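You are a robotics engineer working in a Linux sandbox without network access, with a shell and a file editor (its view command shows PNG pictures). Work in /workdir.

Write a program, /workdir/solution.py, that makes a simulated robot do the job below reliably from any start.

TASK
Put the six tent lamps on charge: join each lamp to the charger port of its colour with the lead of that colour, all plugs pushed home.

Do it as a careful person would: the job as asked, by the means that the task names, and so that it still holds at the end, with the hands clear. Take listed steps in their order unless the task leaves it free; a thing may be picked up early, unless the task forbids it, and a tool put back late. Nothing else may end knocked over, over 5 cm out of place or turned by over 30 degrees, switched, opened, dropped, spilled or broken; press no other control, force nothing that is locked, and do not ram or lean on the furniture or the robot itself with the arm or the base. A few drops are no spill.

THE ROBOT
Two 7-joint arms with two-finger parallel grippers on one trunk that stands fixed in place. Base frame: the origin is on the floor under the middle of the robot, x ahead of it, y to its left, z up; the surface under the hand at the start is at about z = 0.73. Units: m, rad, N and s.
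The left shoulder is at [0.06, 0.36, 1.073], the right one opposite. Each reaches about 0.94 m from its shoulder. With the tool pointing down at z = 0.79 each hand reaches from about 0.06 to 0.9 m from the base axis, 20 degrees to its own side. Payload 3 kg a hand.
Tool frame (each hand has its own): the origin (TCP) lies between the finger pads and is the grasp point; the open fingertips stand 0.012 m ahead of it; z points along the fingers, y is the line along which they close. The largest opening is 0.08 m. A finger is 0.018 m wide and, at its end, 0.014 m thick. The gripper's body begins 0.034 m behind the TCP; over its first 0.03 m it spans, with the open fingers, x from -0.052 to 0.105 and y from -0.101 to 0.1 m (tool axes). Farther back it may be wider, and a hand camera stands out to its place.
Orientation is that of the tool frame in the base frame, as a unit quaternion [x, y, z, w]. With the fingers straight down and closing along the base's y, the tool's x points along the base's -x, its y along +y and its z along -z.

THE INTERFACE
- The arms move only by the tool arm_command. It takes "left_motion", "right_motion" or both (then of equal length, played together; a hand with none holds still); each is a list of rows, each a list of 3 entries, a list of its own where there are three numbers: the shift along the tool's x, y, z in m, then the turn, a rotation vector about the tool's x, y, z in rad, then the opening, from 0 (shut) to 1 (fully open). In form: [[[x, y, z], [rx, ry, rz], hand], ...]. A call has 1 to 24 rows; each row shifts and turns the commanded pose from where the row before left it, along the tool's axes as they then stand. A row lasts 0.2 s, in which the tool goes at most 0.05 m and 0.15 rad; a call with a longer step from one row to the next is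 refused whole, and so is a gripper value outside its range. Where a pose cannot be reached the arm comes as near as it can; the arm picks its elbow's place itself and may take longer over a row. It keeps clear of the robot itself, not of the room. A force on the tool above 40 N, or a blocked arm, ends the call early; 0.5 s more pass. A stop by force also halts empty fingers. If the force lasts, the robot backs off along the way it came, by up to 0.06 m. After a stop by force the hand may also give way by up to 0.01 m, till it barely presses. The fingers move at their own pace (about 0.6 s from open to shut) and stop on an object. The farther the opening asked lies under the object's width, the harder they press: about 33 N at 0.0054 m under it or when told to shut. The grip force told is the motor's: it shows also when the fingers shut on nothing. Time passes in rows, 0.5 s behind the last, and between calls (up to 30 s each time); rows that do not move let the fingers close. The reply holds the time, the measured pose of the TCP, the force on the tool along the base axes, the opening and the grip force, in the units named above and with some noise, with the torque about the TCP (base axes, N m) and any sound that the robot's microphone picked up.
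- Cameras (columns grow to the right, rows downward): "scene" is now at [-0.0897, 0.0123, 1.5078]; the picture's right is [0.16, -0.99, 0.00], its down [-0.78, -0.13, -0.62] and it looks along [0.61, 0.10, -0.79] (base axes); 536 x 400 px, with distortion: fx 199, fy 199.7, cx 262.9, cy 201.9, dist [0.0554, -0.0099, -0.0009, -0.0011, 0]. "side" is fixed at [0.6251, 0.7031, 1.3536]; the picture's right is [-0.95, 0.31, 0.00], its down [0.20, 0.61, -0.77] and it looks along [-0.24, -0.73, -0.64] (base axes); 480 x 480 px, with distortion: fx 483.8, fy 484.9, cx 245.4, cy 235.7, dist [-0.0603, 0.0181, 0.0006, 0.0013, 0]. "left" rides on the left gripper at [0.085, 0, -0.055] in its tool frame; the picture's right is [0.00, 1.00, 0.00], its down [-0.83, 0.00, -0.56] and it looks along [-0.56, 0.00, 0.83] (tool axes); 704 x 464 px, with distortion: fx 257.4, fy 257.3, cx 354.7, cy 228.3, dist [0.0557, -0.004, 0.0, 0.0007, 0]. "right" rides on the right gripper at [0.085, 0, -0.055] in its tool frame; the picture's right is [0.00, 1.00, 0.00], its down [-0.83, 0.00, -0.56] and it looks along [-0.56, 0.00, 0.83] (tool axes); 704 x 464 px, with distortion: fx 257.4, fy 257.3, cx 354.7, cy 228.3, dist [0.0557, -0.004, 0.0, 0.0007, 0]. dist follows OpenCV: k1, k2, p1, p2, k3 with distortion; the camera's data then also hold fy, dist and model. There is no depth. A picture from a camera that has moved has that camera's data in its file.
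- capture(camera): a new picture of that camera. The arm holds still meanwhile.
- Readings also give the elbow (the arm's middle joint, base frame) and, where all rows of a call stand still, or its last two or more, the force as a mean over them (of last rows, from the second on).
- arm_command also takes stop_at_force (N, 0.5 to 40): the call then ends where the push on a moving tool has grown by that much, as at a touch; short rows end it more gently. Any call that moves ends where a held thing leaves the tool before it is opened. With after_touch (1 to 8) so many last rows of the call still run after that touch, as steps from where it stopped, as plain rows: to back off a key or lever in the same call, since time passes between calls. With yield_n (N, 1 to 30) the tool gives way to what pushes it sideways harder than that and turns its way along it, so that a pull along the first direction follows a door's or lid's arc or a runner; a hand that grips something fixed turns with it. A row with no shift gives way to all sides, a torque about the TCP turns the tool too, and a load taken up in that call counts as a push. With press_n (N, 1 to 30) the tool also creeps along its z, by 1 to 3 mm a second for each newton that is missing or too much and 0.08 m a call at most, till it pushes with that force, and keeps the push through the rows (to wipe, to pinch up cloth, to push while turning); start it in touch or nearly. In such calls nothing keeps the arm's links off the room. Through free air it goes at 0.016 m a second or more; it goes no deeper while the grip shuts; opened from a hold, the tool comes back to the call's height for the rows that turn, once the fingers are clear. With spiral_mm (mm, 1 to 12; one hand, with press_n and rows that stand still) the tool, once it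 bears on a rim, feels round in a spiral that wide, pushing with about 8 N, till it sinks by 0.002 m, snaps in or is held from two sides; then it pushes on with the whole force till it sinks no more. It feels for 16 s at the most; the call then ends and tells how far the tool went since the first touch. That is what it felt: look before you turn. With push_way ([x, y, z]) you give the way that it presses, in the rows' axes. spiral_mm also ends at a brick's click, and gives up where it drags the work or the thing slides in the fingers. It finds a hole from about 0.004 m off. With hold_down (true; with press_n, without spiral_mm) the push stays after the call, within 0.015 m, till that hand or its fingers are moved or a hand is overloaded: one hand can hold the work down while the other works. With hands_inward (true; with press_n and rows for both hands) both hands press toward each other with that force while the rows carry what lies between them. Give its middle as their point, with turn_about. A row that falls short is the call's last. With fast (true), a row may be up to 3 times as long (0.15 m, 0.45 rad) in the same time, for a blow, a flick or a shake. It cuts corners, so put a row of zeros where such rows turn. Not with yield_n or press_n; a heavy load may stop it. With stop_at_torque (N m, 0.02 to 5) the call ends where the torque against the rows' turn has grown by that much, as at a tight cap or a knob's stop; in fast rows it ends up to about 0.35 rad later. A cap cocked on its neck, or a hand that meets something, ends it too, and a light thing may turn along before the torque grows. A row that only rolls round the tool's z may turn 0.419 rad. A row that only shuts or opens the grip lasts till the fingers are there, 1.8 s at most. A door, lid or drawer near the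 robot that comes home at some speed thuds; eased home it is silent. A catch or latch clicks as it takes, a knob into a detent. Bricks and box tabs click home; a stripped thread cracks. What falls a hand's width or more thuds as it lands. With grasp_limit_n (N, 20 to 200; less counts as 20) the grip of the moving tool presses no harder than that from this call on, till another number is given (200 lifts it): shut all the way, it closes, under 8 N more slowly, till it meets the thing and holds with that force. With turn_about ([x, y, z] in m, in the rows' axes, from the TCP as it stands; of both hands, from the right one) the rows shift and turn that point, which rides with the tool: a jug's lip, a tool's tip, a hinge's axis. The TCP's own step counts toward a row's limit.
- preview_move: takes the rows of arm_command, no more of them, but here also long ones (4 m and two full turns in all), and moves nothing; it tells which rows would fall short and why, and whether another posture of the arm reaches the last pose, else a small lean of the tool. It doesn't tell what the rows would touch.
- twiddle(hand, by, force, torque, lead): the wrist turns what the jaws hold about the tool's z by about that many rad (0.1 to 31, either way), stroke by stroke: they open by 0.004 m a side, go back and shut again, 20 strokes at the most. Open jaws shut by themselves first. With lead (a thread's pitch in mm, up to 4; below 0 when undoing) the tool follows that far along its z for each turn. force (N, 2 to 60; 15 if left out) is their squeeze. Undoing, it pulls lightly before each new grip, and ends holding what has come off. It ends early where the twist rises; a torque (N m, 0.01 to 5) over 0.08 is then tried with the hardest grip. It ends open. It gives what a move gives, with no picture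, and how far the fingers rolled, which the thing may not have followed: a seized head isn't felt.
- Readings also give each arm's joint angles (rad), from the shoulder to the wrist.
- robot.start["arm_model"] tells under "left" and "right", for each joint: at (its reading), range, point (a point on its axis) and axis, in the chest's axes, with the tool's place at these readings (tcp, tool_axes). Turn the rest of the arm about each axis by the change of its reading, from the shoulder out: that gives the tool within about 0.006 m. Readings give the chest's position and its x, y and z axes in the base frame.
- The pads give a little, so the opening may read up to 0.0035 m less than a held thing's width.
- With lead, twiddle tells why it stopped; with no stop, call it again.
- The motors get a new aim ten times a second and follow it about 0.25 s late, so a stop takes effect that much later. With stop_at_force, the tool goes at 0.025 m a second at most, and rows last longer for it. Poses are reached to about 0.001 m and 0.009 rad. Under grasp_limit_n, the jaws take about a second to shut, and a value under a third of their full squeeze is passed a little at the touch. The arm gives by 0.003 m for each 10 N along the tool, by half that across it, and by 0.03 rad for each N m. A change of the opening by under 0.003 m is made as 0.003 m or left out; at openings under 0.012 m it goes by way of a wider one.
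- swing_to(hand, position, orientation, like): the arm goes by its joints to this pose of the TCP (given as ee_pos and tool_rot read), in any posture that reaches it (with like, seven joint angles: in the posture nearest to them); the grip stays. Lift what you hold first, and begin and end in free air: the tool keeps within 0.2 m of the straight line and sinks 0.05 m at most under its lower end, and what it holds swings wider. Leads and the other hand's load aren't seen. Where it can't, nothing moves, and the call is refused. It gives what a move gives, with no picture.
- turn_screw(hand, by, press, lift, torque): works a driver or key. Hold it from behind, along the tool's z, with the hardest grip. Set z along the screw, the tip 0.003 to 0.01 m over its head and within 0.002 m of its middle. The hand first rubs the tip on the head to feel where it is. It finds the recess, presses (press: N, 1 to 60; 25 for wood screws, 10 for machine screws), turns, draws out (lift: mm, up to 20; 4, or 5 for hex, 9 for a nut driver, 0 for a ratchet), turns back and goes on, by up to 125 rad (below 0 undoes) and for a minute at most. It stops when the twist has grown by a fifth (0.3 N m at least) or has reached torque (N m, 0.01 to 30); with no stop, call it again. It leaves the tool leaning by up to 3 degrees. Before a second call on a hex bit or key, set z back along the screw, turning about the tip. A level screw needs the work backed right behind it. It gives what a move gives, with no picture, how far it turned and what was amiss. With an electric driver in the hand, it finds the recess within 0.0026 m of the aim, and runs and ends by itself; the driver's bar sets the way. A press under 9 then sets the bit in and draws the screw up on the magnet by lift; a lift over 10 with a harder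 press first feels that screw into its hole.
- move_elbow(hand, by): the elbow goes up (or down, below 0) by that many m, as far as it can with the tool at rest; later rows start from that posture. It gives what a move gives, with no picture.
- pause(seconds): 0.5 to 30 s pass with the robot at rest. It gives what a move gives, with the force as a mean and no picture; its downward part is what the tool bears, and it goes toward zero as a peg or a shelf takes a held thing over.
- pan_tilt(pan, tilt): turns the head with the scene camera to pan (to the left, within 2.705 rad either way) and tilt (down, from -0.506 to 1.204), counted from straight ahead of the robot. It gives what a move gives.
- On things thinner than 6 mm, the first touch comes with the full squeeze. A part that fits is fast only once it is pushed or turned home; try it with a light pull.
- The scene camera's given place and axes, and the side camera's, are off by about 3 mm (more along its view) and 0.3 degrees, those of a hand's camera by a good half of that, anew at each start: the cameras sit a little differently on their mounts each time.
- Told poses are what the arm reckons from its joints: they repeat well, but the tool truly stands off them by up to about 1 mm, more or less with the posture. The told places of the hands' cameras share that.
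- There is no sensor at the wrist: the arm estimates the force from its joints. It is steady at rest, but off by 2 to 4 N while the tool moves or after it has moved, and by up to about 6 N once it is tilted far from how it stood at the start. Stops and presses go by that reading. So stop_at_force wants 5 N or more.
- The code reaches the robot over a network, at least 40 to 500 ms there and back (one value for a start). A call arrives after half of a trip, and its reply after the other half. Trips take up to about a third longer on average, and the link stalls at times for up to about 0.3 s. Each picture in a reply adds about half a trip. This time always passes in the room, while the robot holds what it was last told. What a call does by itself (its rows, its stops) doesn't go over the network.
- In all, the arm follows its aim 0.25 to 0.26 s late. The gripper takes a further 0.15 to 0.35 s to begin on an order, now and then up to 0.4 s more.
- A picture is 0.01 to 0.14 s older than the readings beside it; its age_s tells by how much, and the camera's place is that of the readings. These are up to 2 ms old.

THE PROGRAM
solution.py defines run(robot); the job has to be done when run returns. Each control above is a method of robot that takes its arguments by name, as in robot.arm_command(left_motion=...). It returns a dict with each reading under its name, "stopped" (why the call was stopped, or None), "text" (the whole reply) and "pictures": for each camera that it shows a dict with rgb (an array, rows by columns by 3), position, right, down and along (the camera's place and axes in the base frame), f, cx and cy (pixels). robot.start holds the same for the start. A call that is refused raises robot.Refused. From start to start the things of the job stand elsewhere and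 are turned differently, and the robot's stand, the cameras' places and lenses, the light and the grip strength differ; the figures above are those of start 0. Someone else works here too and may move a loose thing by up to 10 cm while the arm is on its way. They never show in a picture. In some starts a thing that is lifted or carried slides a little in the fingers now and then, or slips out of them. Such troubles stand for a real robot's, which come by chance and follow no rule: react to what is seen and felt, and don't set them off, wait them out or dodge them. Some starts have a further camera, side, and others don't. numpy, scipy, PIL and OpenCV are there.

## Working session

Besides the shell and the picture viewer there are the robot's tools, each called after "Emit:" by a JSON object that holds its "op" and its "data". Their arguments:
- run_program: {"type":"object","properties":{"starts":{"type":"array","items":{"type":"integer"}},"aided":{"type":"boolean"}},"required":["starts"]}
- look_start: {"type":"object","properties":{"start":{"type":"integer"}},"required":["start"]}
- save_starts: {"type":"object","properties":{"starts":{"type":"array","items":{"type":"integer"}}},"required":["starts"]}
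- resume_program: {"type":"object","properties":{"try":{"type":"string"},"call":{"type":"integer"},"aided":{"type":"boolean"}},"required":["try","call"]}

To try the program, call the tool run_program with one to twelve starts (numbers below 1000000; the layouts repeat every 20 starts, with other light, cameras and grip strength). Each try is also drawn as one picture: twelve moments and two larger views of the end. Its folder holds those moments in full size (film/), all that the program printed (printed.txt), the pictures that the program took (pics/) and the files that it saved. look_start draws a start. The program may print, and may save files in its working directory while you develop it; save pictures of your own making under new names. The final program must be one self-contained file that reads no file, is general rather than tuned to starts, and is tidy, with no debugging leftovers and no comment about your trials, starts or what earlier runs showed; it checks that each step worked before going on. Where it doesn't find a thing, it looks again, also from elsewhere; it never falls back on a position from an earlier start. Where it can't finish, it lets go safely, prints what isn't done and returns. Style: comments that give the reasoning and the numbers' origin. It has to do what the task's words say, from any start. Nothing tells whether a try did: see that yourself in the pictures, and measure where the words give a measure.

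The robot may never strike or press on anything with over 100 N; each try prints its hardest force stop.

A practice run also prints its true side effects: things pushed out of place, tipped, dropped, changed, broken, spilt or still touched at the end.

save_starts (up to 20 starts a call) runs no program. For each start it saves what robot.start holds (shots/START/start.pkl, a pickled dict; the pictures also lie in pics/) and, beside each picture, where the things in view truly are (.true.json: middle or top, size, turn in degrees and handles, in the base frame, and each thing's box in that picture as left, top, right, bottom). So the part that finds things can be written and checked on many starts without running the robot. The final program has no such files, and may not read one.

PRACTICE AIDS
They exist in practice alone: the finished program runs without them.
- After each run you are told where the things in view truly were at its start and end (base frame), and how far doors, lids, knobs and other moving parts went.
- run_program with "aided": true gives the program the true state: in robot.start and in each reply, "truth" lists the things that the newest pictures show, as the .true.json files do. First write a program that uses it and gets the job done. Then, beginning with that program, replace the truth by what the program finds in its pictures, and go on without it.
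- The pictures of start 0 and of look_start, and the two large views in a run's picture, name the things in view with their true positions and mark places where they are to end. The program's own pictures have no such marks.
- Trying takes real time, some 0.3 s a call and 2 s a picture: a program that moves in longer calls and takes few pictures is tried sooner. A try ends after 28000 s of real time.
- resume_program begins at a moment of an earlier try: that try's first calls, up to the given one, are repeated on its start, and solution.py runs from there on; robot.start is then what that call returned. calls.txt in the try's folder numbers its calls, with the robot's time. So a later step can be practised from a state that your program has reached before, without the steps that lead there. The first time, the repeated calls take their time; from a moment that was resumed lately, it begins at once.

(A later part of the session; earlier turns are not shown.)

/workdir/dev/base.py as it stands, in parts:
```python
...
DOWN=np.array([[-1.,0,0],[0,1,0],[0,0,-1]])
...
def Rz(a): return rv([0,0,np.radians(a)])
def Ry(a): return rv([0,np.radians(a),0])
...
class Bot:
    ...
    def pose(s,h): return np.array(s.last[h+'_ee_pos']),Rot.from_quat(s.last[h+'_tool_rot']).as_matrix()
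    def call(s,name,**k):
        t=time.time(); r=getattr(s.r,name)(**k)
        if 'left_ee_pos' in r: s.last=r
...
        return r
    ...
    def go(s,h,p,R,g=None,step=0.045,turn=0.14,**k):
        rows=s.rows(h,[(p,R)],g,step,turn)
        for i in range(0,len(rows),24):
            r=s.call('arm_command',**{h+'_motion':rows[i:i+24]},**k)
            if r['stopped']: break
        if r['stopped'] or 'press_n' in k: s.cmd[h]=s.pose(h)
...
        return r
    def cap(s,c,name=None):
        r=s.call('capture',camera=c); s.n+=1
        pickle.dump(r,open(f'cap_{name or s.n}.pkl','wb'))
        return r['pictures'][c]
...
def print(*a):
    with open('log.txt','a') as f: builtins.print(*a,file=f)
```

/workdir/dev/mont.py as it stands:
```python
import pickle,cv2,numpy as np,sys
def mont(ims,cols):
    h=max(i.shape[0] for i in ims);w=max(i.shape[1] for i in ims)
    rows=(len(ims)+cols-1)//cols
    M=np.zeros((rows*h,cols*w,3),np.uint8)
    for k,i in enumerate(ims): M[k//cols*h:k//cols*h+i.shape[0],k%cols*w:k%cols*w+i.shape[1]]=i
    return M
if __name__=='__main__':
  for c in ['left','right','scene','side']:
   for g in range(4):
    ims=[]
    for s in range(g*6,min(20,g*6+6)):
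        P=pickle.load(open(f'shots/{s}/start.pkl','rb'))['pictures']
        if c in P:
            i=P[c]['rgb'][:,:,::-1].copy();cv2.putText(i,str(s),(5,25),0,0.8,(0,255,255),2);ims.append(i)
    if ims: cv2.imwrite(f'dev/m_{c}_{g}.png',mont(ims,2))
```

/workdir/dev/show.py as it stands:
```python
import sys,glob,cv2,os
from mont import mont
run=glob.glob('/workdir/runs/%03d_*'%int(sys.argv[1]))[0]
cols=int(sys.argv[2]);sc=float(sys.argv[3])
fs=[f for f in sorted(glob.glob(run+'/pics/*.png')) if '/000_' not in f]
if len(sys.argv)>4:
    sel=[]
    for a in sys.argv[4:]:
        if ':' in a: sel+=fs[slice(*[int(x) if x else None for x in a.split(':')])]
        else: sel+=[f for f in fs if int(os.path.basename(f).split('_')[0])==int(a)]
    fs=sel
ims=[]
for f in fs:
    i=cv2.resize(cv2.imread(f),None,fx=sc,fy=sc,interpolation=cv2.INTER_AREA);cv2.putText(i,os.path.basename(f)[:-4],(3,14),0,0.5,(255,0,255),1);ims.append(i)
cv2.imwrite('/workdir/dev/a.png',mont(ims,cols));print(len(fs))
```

View /workdir/dev/a.png

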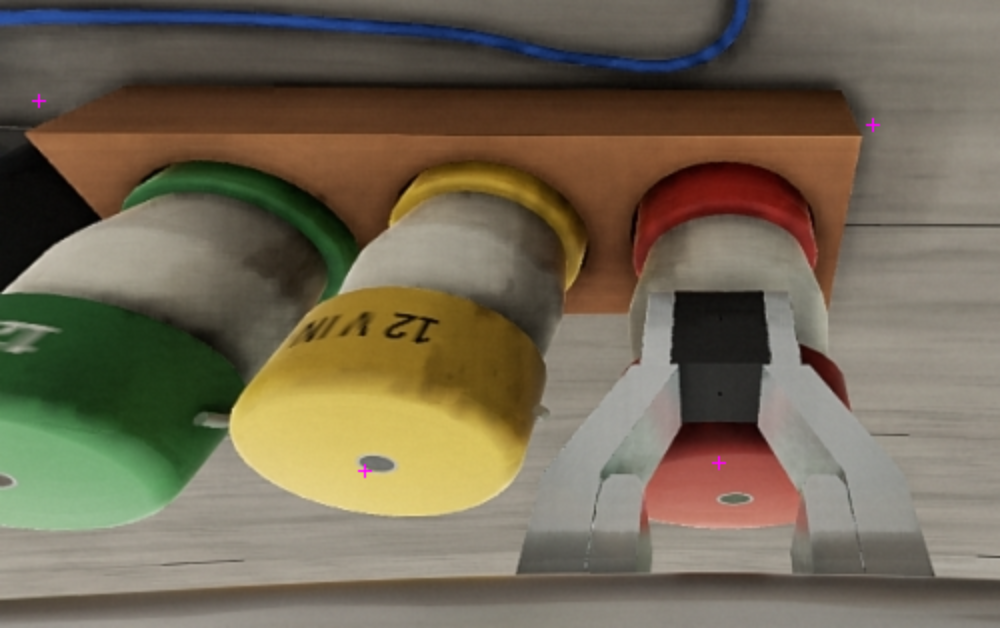

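```bash
cd /workdir; cat dev/base.py > solution.py; cat >> solution.py <<'E'
def run(robot):
    b=Bot(robot); b.grip['left']=0
    R=Rz(20)@Ry(-45)@DOWN
    def press(sp=None,n=18):
        k=dict(spiral_mm=sp) if sp else {}
        r=b.call('arm_command',left_motion=[[[0,0,0],[0,0,0],0]]*(2 if sp else 8),press_n=n,push_way=[.707,0,.707],**k)
        b.cmd['left']=b.pose('left');print('   ->',b.pose('left')[0],r['left_ft_force'],r.get('left_mean force'))
        return b.pose('left')[0]
    p=np.array([0.6213,0.0730,0.8280])
    b.go('left',p,R)
    c=press(4)
    def out():
        q=b.pose('left')[0]; b.go('left',[q[0],q[1],q[2]+0.016],R,step=0.008)
    out()
    for d in ([0,.002],[0,.003],[.002,0],[-.003,0]):
        print('offset',d)
        b.go('left',[c[0]+d[0],c[1]+d[1],0.8275],R)
        press(); out()
    R=Rz(30)@Ry(-45)@DOWN
    tip=np.array([0.6305,0.0771,0.7988])-c; tip=Rz(10)@tip
    hole=np.array([0.6288,0.3399,0.824])
    b.go('left',[0.55,0.1,0.92],R)
    b.go('left',hole-tip+[0,0,0.07],R); b.cap('left')
    b.go('left',hole-tip+[0,0,0.04],R); b.cap('left')
    b.go('left',hole-tip+[0.002,0.003,0.0115],R); b.cap('left')
    press(5); b.cap('left');b.cap('side')
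    q=b.pose('left')[0]
    b.go('left',q,R,g=0.024/0.08)
    b.go('left',q+Rz(30)@[-0.06,0,0.02],R);b.cap('left')
    t=b.call('swing_to',hand='left',position=[0.6,0.25,1.05],orientation=[0,1,0,0],like=[0.2,0,0.1,2.1,0,0.9,0.3]);print(t['left_joint angles']);b.cap('left')
E
```

```text
(no output)
```

Emit:
{"op": "resume_program", "data": {"try": "003_start0", "call": 25}}

```text
start 0: the program ran to its end; ended at 61 s after 30 calls; force stops 0; side effects: none; picture: runs/007_start0/film.png
truly, at the start (base frame, m): red lead middle [0.539, -0.05, 0.733]; red plug middle [0.534, 0.084, 0.736], turned 53.0 degrees; red plug middle [0.568, 0.082, 0.736], turned 122.0 degrees; yellow lead middle [0.377, 0.317, 0.733]; yellow plug middle [0.39, 0.184, 0.736], turned 154.0 degrees; yellow plug middle [0.423, 0.191, 0.736], turned 155.0 degrees; green lead middle [0.388, -0.038, 0.733]; green plug middle [0.385, 0.096, 0.736], turned 76.0 degrees; green plug middle [0.418, 0.093, 0.736], turned 104.0 degrees; blue lead middle [0.559, 0.311, 0.733]; blue plug middle [0.544, 0.179, 0.736], turned 22.0 degrees; blue plug middle [0.572, 0.178, 0.736], turned 9.0 degrees; orange lead middle [0.501, -0.172, 0.733]; orange plug middle [0.474, -0.04, 0.736], turned 105.0 degrees; orange plug middle [0.508, -0.038, 0.737], turned -84.0 degrees; white lead middle [0.508, 0.312, 0.733]
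truly, at the end (base frame, m): red lead middle [0.539, -0.05, 0.733]; red plug middle [0.534, 0.084, 0.736], turned 53.0 degrees; red plug middle [0.568, 0.082, 0.736], turned 122.0 degrees; yellow lead middle [0.563, 0.364, 0.784]; yellow plug middle [0.422, 0.232, 0.736], turned 133.0 degrees; yellow plug middle [0.63, 0.341, 0.838], turned -150.0 degrees; green lead middle [0.388, -0.038, 0.733]; green plug middle [0.385, 0.096, 0.736], turned 76.0 degrees; green plug middle [0.418, 0.093, 0.736], turned 104.0 degrees; blue lead middle [0.559, 0.311, 0.733]; blue plug middle [0.544, 0.179, 0.736], turned 22.0 degrees; blue plug middle [0.572, 0.178, 0.736], turned 20.0 degrees; orange lead middle [0.501, -0.172, 0.733]; orange plug middle [0.474, -0.04, 0.736], turned 105.0 degrees; orange plug middle [0.508, -0.038, 0.737], turned -84.0 degrees; white lead middle [0.508, 0.312, 0.733]
```

```bash
cd /workdir; cat runs/007*/log.txt | sed 's/err.*F/F/; s/stopped=None//; s/stopped=.*measured one \[/[/' | cut -c1-200; python3 dev/show.py 7 4 0.66
```

```text
[arm_command 1.6s t=22.4]  []
   left at [0.6218 0.0727 0.8275] F [-0.1, 2.2, 1.3] w 0.0124 32.9
[arm_command 7.1s t=25.9] ['the left tool went since the first touch: [-0.0005, -0.0003, -0.0078]', 'heard: snap', 'stopped in row 2 (left hand): it sank and bears again, or is held from two sides; th
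   -> [0.6224 0.0727 0.8175] [0.6, 1.6, 2.2] [-0.05, 1.76, 10.1]
[arm_command 2.6s t=27.1]  ['heard: pop']
   left at [0.6228 0.0725 0.8327] F [0.4, 1.2, -0.1] w 0.0124 32.8
offset [0, 0.002]
[arm_command 1.7s t=27.9]  []
   left at [0.6226 0.0742 0.8273] F [0.8, -1.5, 2.4] w 0.0124 33.1
[arm_command 4.1s t=30.2]  []
   -> [0.6226 0.0732 0.8215] [-1.2, 1.6, 17.0] [-0.68, 0.9, 13.23]
[arm_command 2.2s t=31.4]  []
   left at [0.6226 0.0739 0.831 ] F [-0.8, 1.5, -1.1] w 0.0124 33.4
offset [0, 0.003]
[arm_command 2.1s t=32.2]  []
   left at [0.6225 0.0759 0.8268] F [-1.7, 0.8, 15.7] w 0.0124 32.4
[arm_command 3.8s t=34.5]  []
   -> [0.6225 0.0759 0.8268] [-2.3, 0.9, 16.1] [-2.62, 1.15, 17.46]
[arm_command 3.3s t=35.8]  []
   left at [0.6221 0.077  0.8365] F [-0.5, -0.6, -0.5] w 0.0124 33.3
offset [0.002, 0]
[arm_command 2.1s t=36.6]  []
   left at [0.6237 0.0731 0.8236] F [-2.0, 0.6, 6.3] w 0.0124 32.8
[arm_command 4.9s t=38.9]  []
   -> [0.6237 0.0729 0.8213] [-5.3, 1.9, 16.9] [-4.93, 1.73, 15.74]
[arm_command 2.2s t=40.1]  []
   left at [0.6248 0.0744 0.8306] F [0.0, 0.3, 0.2] w 0.0124 32.8
offset [-0.003, 0]
[arm_command 1.5s t=41.0]  []
   left at [0.6217 0.0737 0.8256] F [5.5, 2.2, 12.3] w 0.0124 33.2
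[arm_command 3.3s t=43.2]  []
   -> [0.6225 0.073  0.8217] [7.7, 0.9, 15.4] [6.19, 1.11, 15.17]
[arm_command 2.8s t=44.4]  []
   left at [0.62   0.0738 0.8321] F [-1.0, 1.0, 1.0] w 0.0124 32.4
[arm_command 2.4s t=45.6]  []
   left at [0.548  0.1006 0.915 ] F [0.6, 0.5, 0.2] w 0.0124 33.1
[arm_command 4.3s t=47.5]  []
   left at [0.6189 0.3336 0.9077] F [-0.4, 1.0, 1.9] w 0.0124 32.7
[arm_command 1.7s t=48.5]  []
   left at [0.6186 0.3348 0.8771] F [0.2, 1.0, 2.7] w 0.0124 33.4
[arm_command 1.4s t=49.5]  []
   left at [0.6204 0.338  0.8505] F [1.3, 0.2, 7.3] w 0.0124 33.0
[arm_command 11.4s t=55.1] ['the left tool went since the first touch: [0.001, -0.0019, -0.0092]', 'heard: snap', 'stopped in row 2 (left hand): it sank and bears again, or is held from two sides; the
   -> [0.6214 0.3362 0.8409] [-1.1, 0.4, 3.2] [-0.26, -0.07, 10.97]
[arm_command 1.5s t=56.8]  []
   left at [0.6213 0.3362 0.841 ] F [-1.2, 1.2, 2.0] w 0.0244 0.1
[arm_command 0.6s t=57.8]  []
   left at [0.5702 0.307  0.8607] F [0.7, 1.5, 1.5] w 0.0244 0.1
[swing_to 1.7s t=60.9]  []
[0.215, 0.03, -0.012, 2.087, -0.005, 1.023, 0.206]
7
```

View /workdir/dev/a.png

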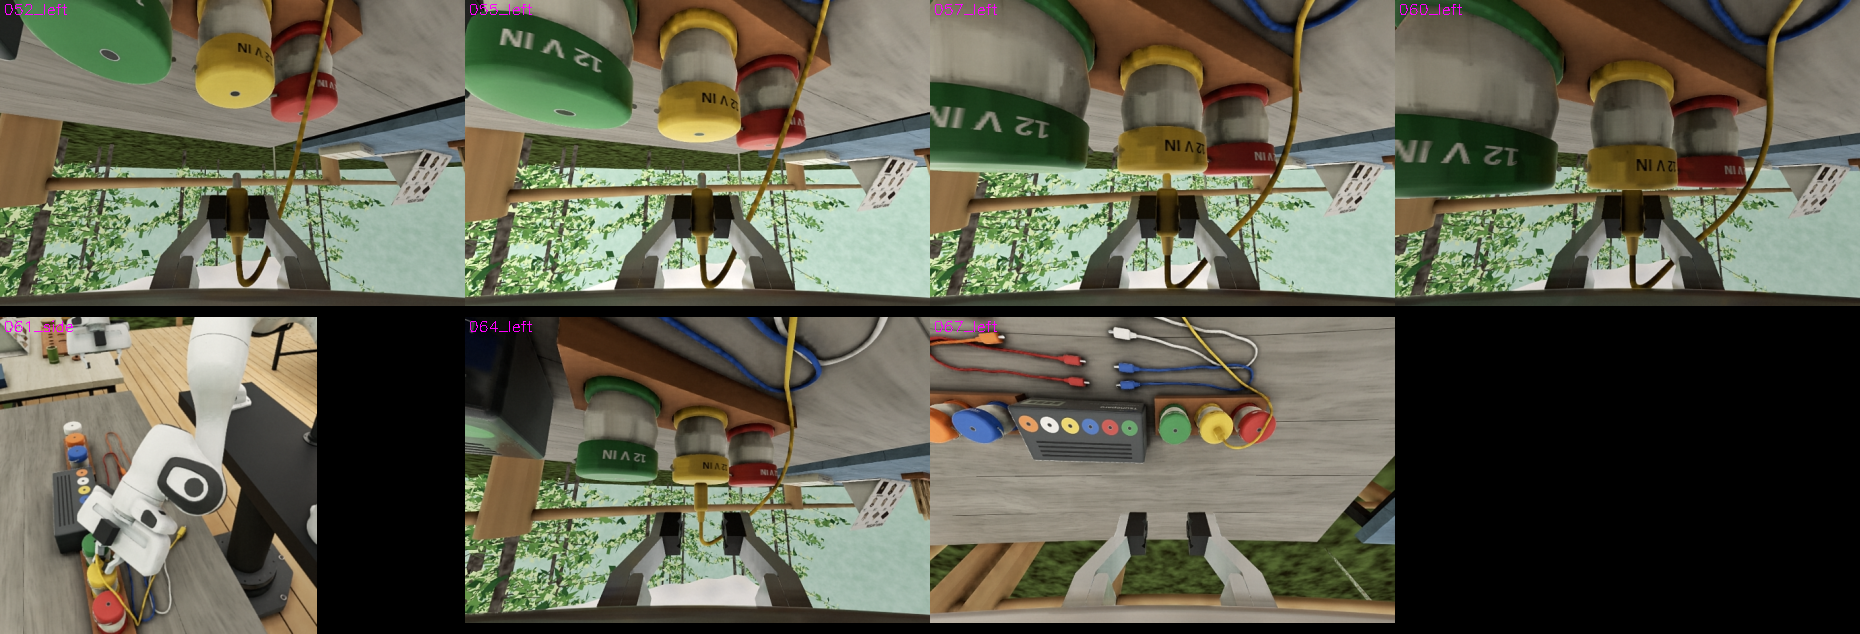

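```bash
cd /workdir; ls; ls dev runs; cat dev/base.py; cat dev/cam.py; cat dev/kin.py; cat dev/show.py; cat dev/mont.py
```

```text
dev
pics
runs
shots
solution.py
start0
dev:
a.png
base.py
cam.py
kin.py
m_left_0.png
m_left_1.png
m_left_2.png
m_left_3.png
m_right_0.png
m_right_1.png
m_right_2.png
m_right_3.png
m_scene_0.png
m_scene_1.png
m_scene_2.png
m_scene_3.png
m_side_0.png
m_side_1.png
m_side_2.png
m_side_3.png
mont.py
plan.py
plans.png
show.py

runs:
002_start0
003_start0
004_start0
005_start0
005_start20
006_start0
007_start0
import time, pickle, numpy as np, cv2
from scipy.spatial.transform import Rotation as Rot
np.set_printoptions(precision=4,suppress=True,linewidth=200)
DOWN=np.array([[-1.,0,0],[0,1,0],[0,0,-1]])
def rv(v): return Rot.from_rotvec(v).as_matrix()
def Rz(a): return rv([0,0,np.radians(a)])
def Ry(a): return rv([0,np.radians(a),0])
def Rx(a): return rv([np.radians(a),0,0])
class Bot:
    def __init__(s,robot):
        s.r=robot; s.last=robot.start; s.grip={h:min(1,s.last[h+'_grip_width']/0.08) for h in('left','right')}; s.n=0; s.cmd={h:s.pose(h) for h in ('left','right')}
    def pose(s,h): return np.array(s.last[h+'_ee_pos']),Rot.from_quat(s.last[h+'_tool_rot']).as_matrix()
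    def call(s,name,**k):
        t=time.time(); r=getattr(s.r,name)(**k)
        if 'left_ee_pos' in r: s.last=r
        ex=[l for l in r['text'].split('\n') if not l.startswith(('time','left_','right_','chest','head','left joints','right joints','stops'))]
        if name!='capture': print(f'[{name} {time.time()-t:.1f}s t={r.get("time")}] stopped={r.get("stopped")} {ex}')
        return r
    def rows(s,h,way,g=None,step=0.045,turn=0.14):
        p,R=s.cmd[h]; out=[]
        if g is not None: s.grip[h]=g
        for q,Q in way:
            q=np.array(q,float); w=Rot.from_matrix(R.T@Q).as_rotvec()
            n=max(1,int(np.ceil(max(np.linalg.norm(q-p)/step,np.linalg.norm(w)/turn))))
            d=(q-p)/n
            for i in range(n):
                out.append([(R.T@d).tolist(),(w/n).tolist(),float(s.grip[h])]); R=R@rv(w/n)
            p=q
        s.cmd[h]=(p,R)
        return out
    def go(s,h,p,R,g=None,step=0.045,turn=0.14,**k):
        rows=s.rows(h,[(p,R)],g,step,turn)
        for i in range(0,len(rows),24):
            r=s.call('arm_command',**{h+'_motion':rows[i:i+24]},**k)
            if r['stopped']: break
        if r['stopped'] or 'press_n' in k: s.cmd[h]=s.pose(h)
        q,Q=s.pose(h); print('  ',h,'at',q,'err',q-p,Rot.from_matrix(Q@R.T).as_rotvec(),'F',r[h+'_ft_force'],'w',r[h+'_grip_width'],r[h+'_grasp_force'])
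        return r
    def cap(s,c,name=None):
        r=s.call('capture',camera=c); s.n+=1
        pickle.dump(r,open(f'cap_{name or s.n}.pkl','wb'))
        return r['pictures'][c]
def lookat(cam,target,up=(0,0,1)):
    # tool pose that puts the hand camera at cam looking at target
    a=np.array(target,float)-cam;a/=np.linalg.norm(a)
    d=np.array(up,float);d=d-a*(a@d);d/=np.linalg.norm(d);r=np.cross(d,a)
    C=np.array([[0,1,0],[-.8262,0,-.5634],[-.5634,0,.8262]])
    R=np.array([r,d,a]).T@C
    return np.array(cam)-R@[0.085,0,-0.055],R
import builtins
def print(*a):
    with open('log.txt','a') as f: builtins.print(*a,file=f)
import json,numpy as np,cv2
np.set_printoptions(precision=4,suppress=True,linewidth=200)
def load(f):
    d=json.load(open(f+'.json')); d={k:(np.array(v) if isinstance(v,list) else v) for k,v in d.items()}; d['rgb']=cv2.imread(f+'.png')[:,:,::-1].copy(); return d
def K(p): return np.array([[p['f'],0,p['cx']],[0,p['fy'],p['cy']],[0,0,1]])
def Rm(p): return np.array([p['right'],p['down'],p['along']])
def ray(p,uv):
    n=cv2.undistortPoints(np.array(uv,float).reshape(-1,1,2),K(p),p['dist']).reshape(-1,2)
    d=np.c_[n,np.ones(len(n))]@Rm(p); return (d/np.linalg.norm(d,axis=1)[:,None]).squeeze()
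def proj(p,X):
    c=(np.array(X,float).reshape(-1,3)-p['position'])@Rm(p).T
    return cv2.projectPoints(c,np.zeros(3),np.zeros(3),K(p),p['dist'])[0].squeeze()
def onz(p,uv,z):
    d=np.atleast_2d(ray(p,uv)); return (p['position']+d*((z-p['position'][2])/d[:,2:3])).squeeze()
def tri(obs):
    A=np.zeros((3,3));b=np.zeros(3)
    for p,uv in obs:
        d=ray(p,uv);M=np.eye(3)-np.outer(d,d);A+=M;b+=M@p['position']
    X=np.linalg.solve(A,b);return X,[np.round(np.linalg.norm(proj(p,X)-uv),1) for p,uv in obs]
def crop(p,x0,y0,x1,y1,s):
    im=cv2.resize(p['rgb'][y0:y1,x0:x1,::-1],None,fx=s,fy=s,interpolation=cv2.INTER_CUBIC)
    return im
import pickle,numpy as np
from scipy.spatial.transform import Rotation as Rot
from base import *
class Kin:
    def __init__(s,m,chest=np.array([0,0,1.073])):
        s.at=np.array(m['at']);s.lo,s.hi=np.array(m['range']).T
        s.pt=np.array(m['point'])+chest;s.ax=np.array(m['axis']);s.ax/=np.linalg.norm(s.ax,axis=1)[:,None]
        s.tcp=np.array(m['tcp'])+chest;s.R=Rot.from_matrix(np.array(m['tool_axes']).T).as_matrix()
        s.Kx=np.array([[[0,-a[2],a[1]],[a[2],0,-a[0]],[-a[1],a[0],0]] for a in s.ax]);s.K2=s.Kx@s.Kx
    def fk(s,q):
        d=q-s.at;Rs=np.eye(3)+np.sin(d)[:,None,None]*s.Kx+(1-np.cos(d))[:,None,None]*s.K2
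        R=np.eye(3);t=np.zeros(3);P=np.zeros((7,3));A=np.zeros((7,3))
        for i in range(7):
            P[i]=R@s.pt[i]+t;A[i]=R@s.ax[i];R=R@Rs[i];t=P[i]-R@s.pt[i]
        return R@s.tcp+t,R@s.R,P,A
    def ik(s,p,R,q,it=60,margin=0.0):
        q=q.copy()
        for k in range(it):
            x,Q,P,A=s.fk(q)
            e=np.r_[p-x,0.3*Rot.from_matrix(R@Q.T).as_rotvec()]
            J=np.r_[np.cross(A,x-P).T,0.3*A.T]
            Ji=J.T@np.linalg.inv(J@J.T+1e-4*np.eye(6))
            g=np.exp(-(q-s.lo)/0.25)-np.exp(-(s.hi-q)/0.25)
            dq=Ji@e+(np.eye(7)-Ji@J)@g*(0.5 if k<it-8 else 0)
            dq*=min(1,0.3/np.abs(dq).max()); q=np.clip(q+dq,s.lo,s.hi)
        return q,np.linalg.norm(e),np.minimum(q-s.lo,s.hi-q).min(),P
S=pickle.load(open('/workdir/shots/0/start.pkl','rb'))
KIN={h:Kin(S['arm_model'][h]) for h in('left','right')}
if __name__=='__main__':
    for h in ('left','right'):
        k=KIN[h];q0=np.array([0.2,0,0.1,2.3,0,0.8,0.3]) 
        print(h,'insert B')
        for x in (0.57,0.65,0.78):
          for y in (-0.35,-0.15,0,0.15,0.35,0.48):
            o=[]
            for yaw in (-40,-20,0,20,40):
                q,e,m,P=k.ik(np.array([x,y,0.82]),Rz(yaw)@Ry(-45)@DOWN,q0)
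                o.append(f'{m:5.2f}({P[3,2]:.2f})' if e<1e-3 else '     -     ')
            print(x,f'{y:5.2f}',*o)
        print(h,'pick B; yaw of the tip direction')
        sg=1 if h=='left' else -1
        for x in (0.33,0.45,0.6,0.7):
          for y in (-0.15,0.05,0.25):
            o=[]
            for yaw in (0,30,60,90,120,150,180,210,240,270,300,330):
                q1=q0.copy();q1[6]=0.3*sg+np.radians(((180-sg*yaw+180+45)%360)-180-45)
                q,e,m,P=k.ik(np.array([x,y*sg,0.745]),Rz(180-sg*yaw)@Ry(45)@DOWN,np.clip(q1,k.lo,k.hi))
                o.append(f'{m:5.2f}' if e<1e-3 else '  -  ')
            print(x,f'{y*sg:5.2f}',*o)
import sys,glob,cv2,os
from mont import mont
run=glob.glob('/workdir/runs/%03d_*'%int(sys.argv[1]))[0]
cols=int(sys.argv[2]);sc=float(sys.argv[3])
fs=[f for f in sorted(glob.glob(run+'/pics/*.png')) if '/000_' not in f]
if len(sys.argv)>4:
    sel=[]
    for a in sys.argv[4:]:
        if ':' in a: sel+=fs[slice(*[int(x) if x else None for x in a.split(':')])]
        else: sel+=[f for f in fs if int(os.path.basename(f).split('_')[0])==int(a)]
    fs=sel
ims=[]
for f in fs:
    i=cv2.resize(cv2.imread(f),None,fx=sc,fy=sc,interpolation=cv2.INTER_AREA);cv2.putText(i,os.path.basename(f)[:-4],(3,14),0,0.5,(255,0,255),1);ims.append(i)
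cv2.imwrite('/workdir/dev/a.png',mont(ims,cols));print(len(fs))
import pickle,cv2,numpy as np,sys
def mont(ims,cols):
    h=max(i.shape[0] for i in ims);w=max(i.shape[1] for i in ims)
    rows=(len(ims)+cols-1)//cols
    M=np.zeros((rows*h,cols*w,3),np.uint8)
    for k,i in enumerate(ims): M[k//cols*h:k//cols*h+i.shape[0],k%cols*w:k%cols*w+i.shape[1]]=i
    return M
if __name__=='__main__':
  for c in ['left','right','scene','side']:
   for g in range(4):
    ims=[]
    for s in range(g*6,min(20,g*6+6)):
        P=pickle.load(open(f'shots/{s}/start.pkl','rb'))['pictures']
        if c in P:
            i=P[c]['rgb'][:,:,::-1].copy();cv2.putText(i,str(s),(5,25),0,0.8,(0,255,255),2);ims.append(i)
    if ims: cv2.imwrite(f'dev/m_{c}_{g}.png',mont(ims,2))
```

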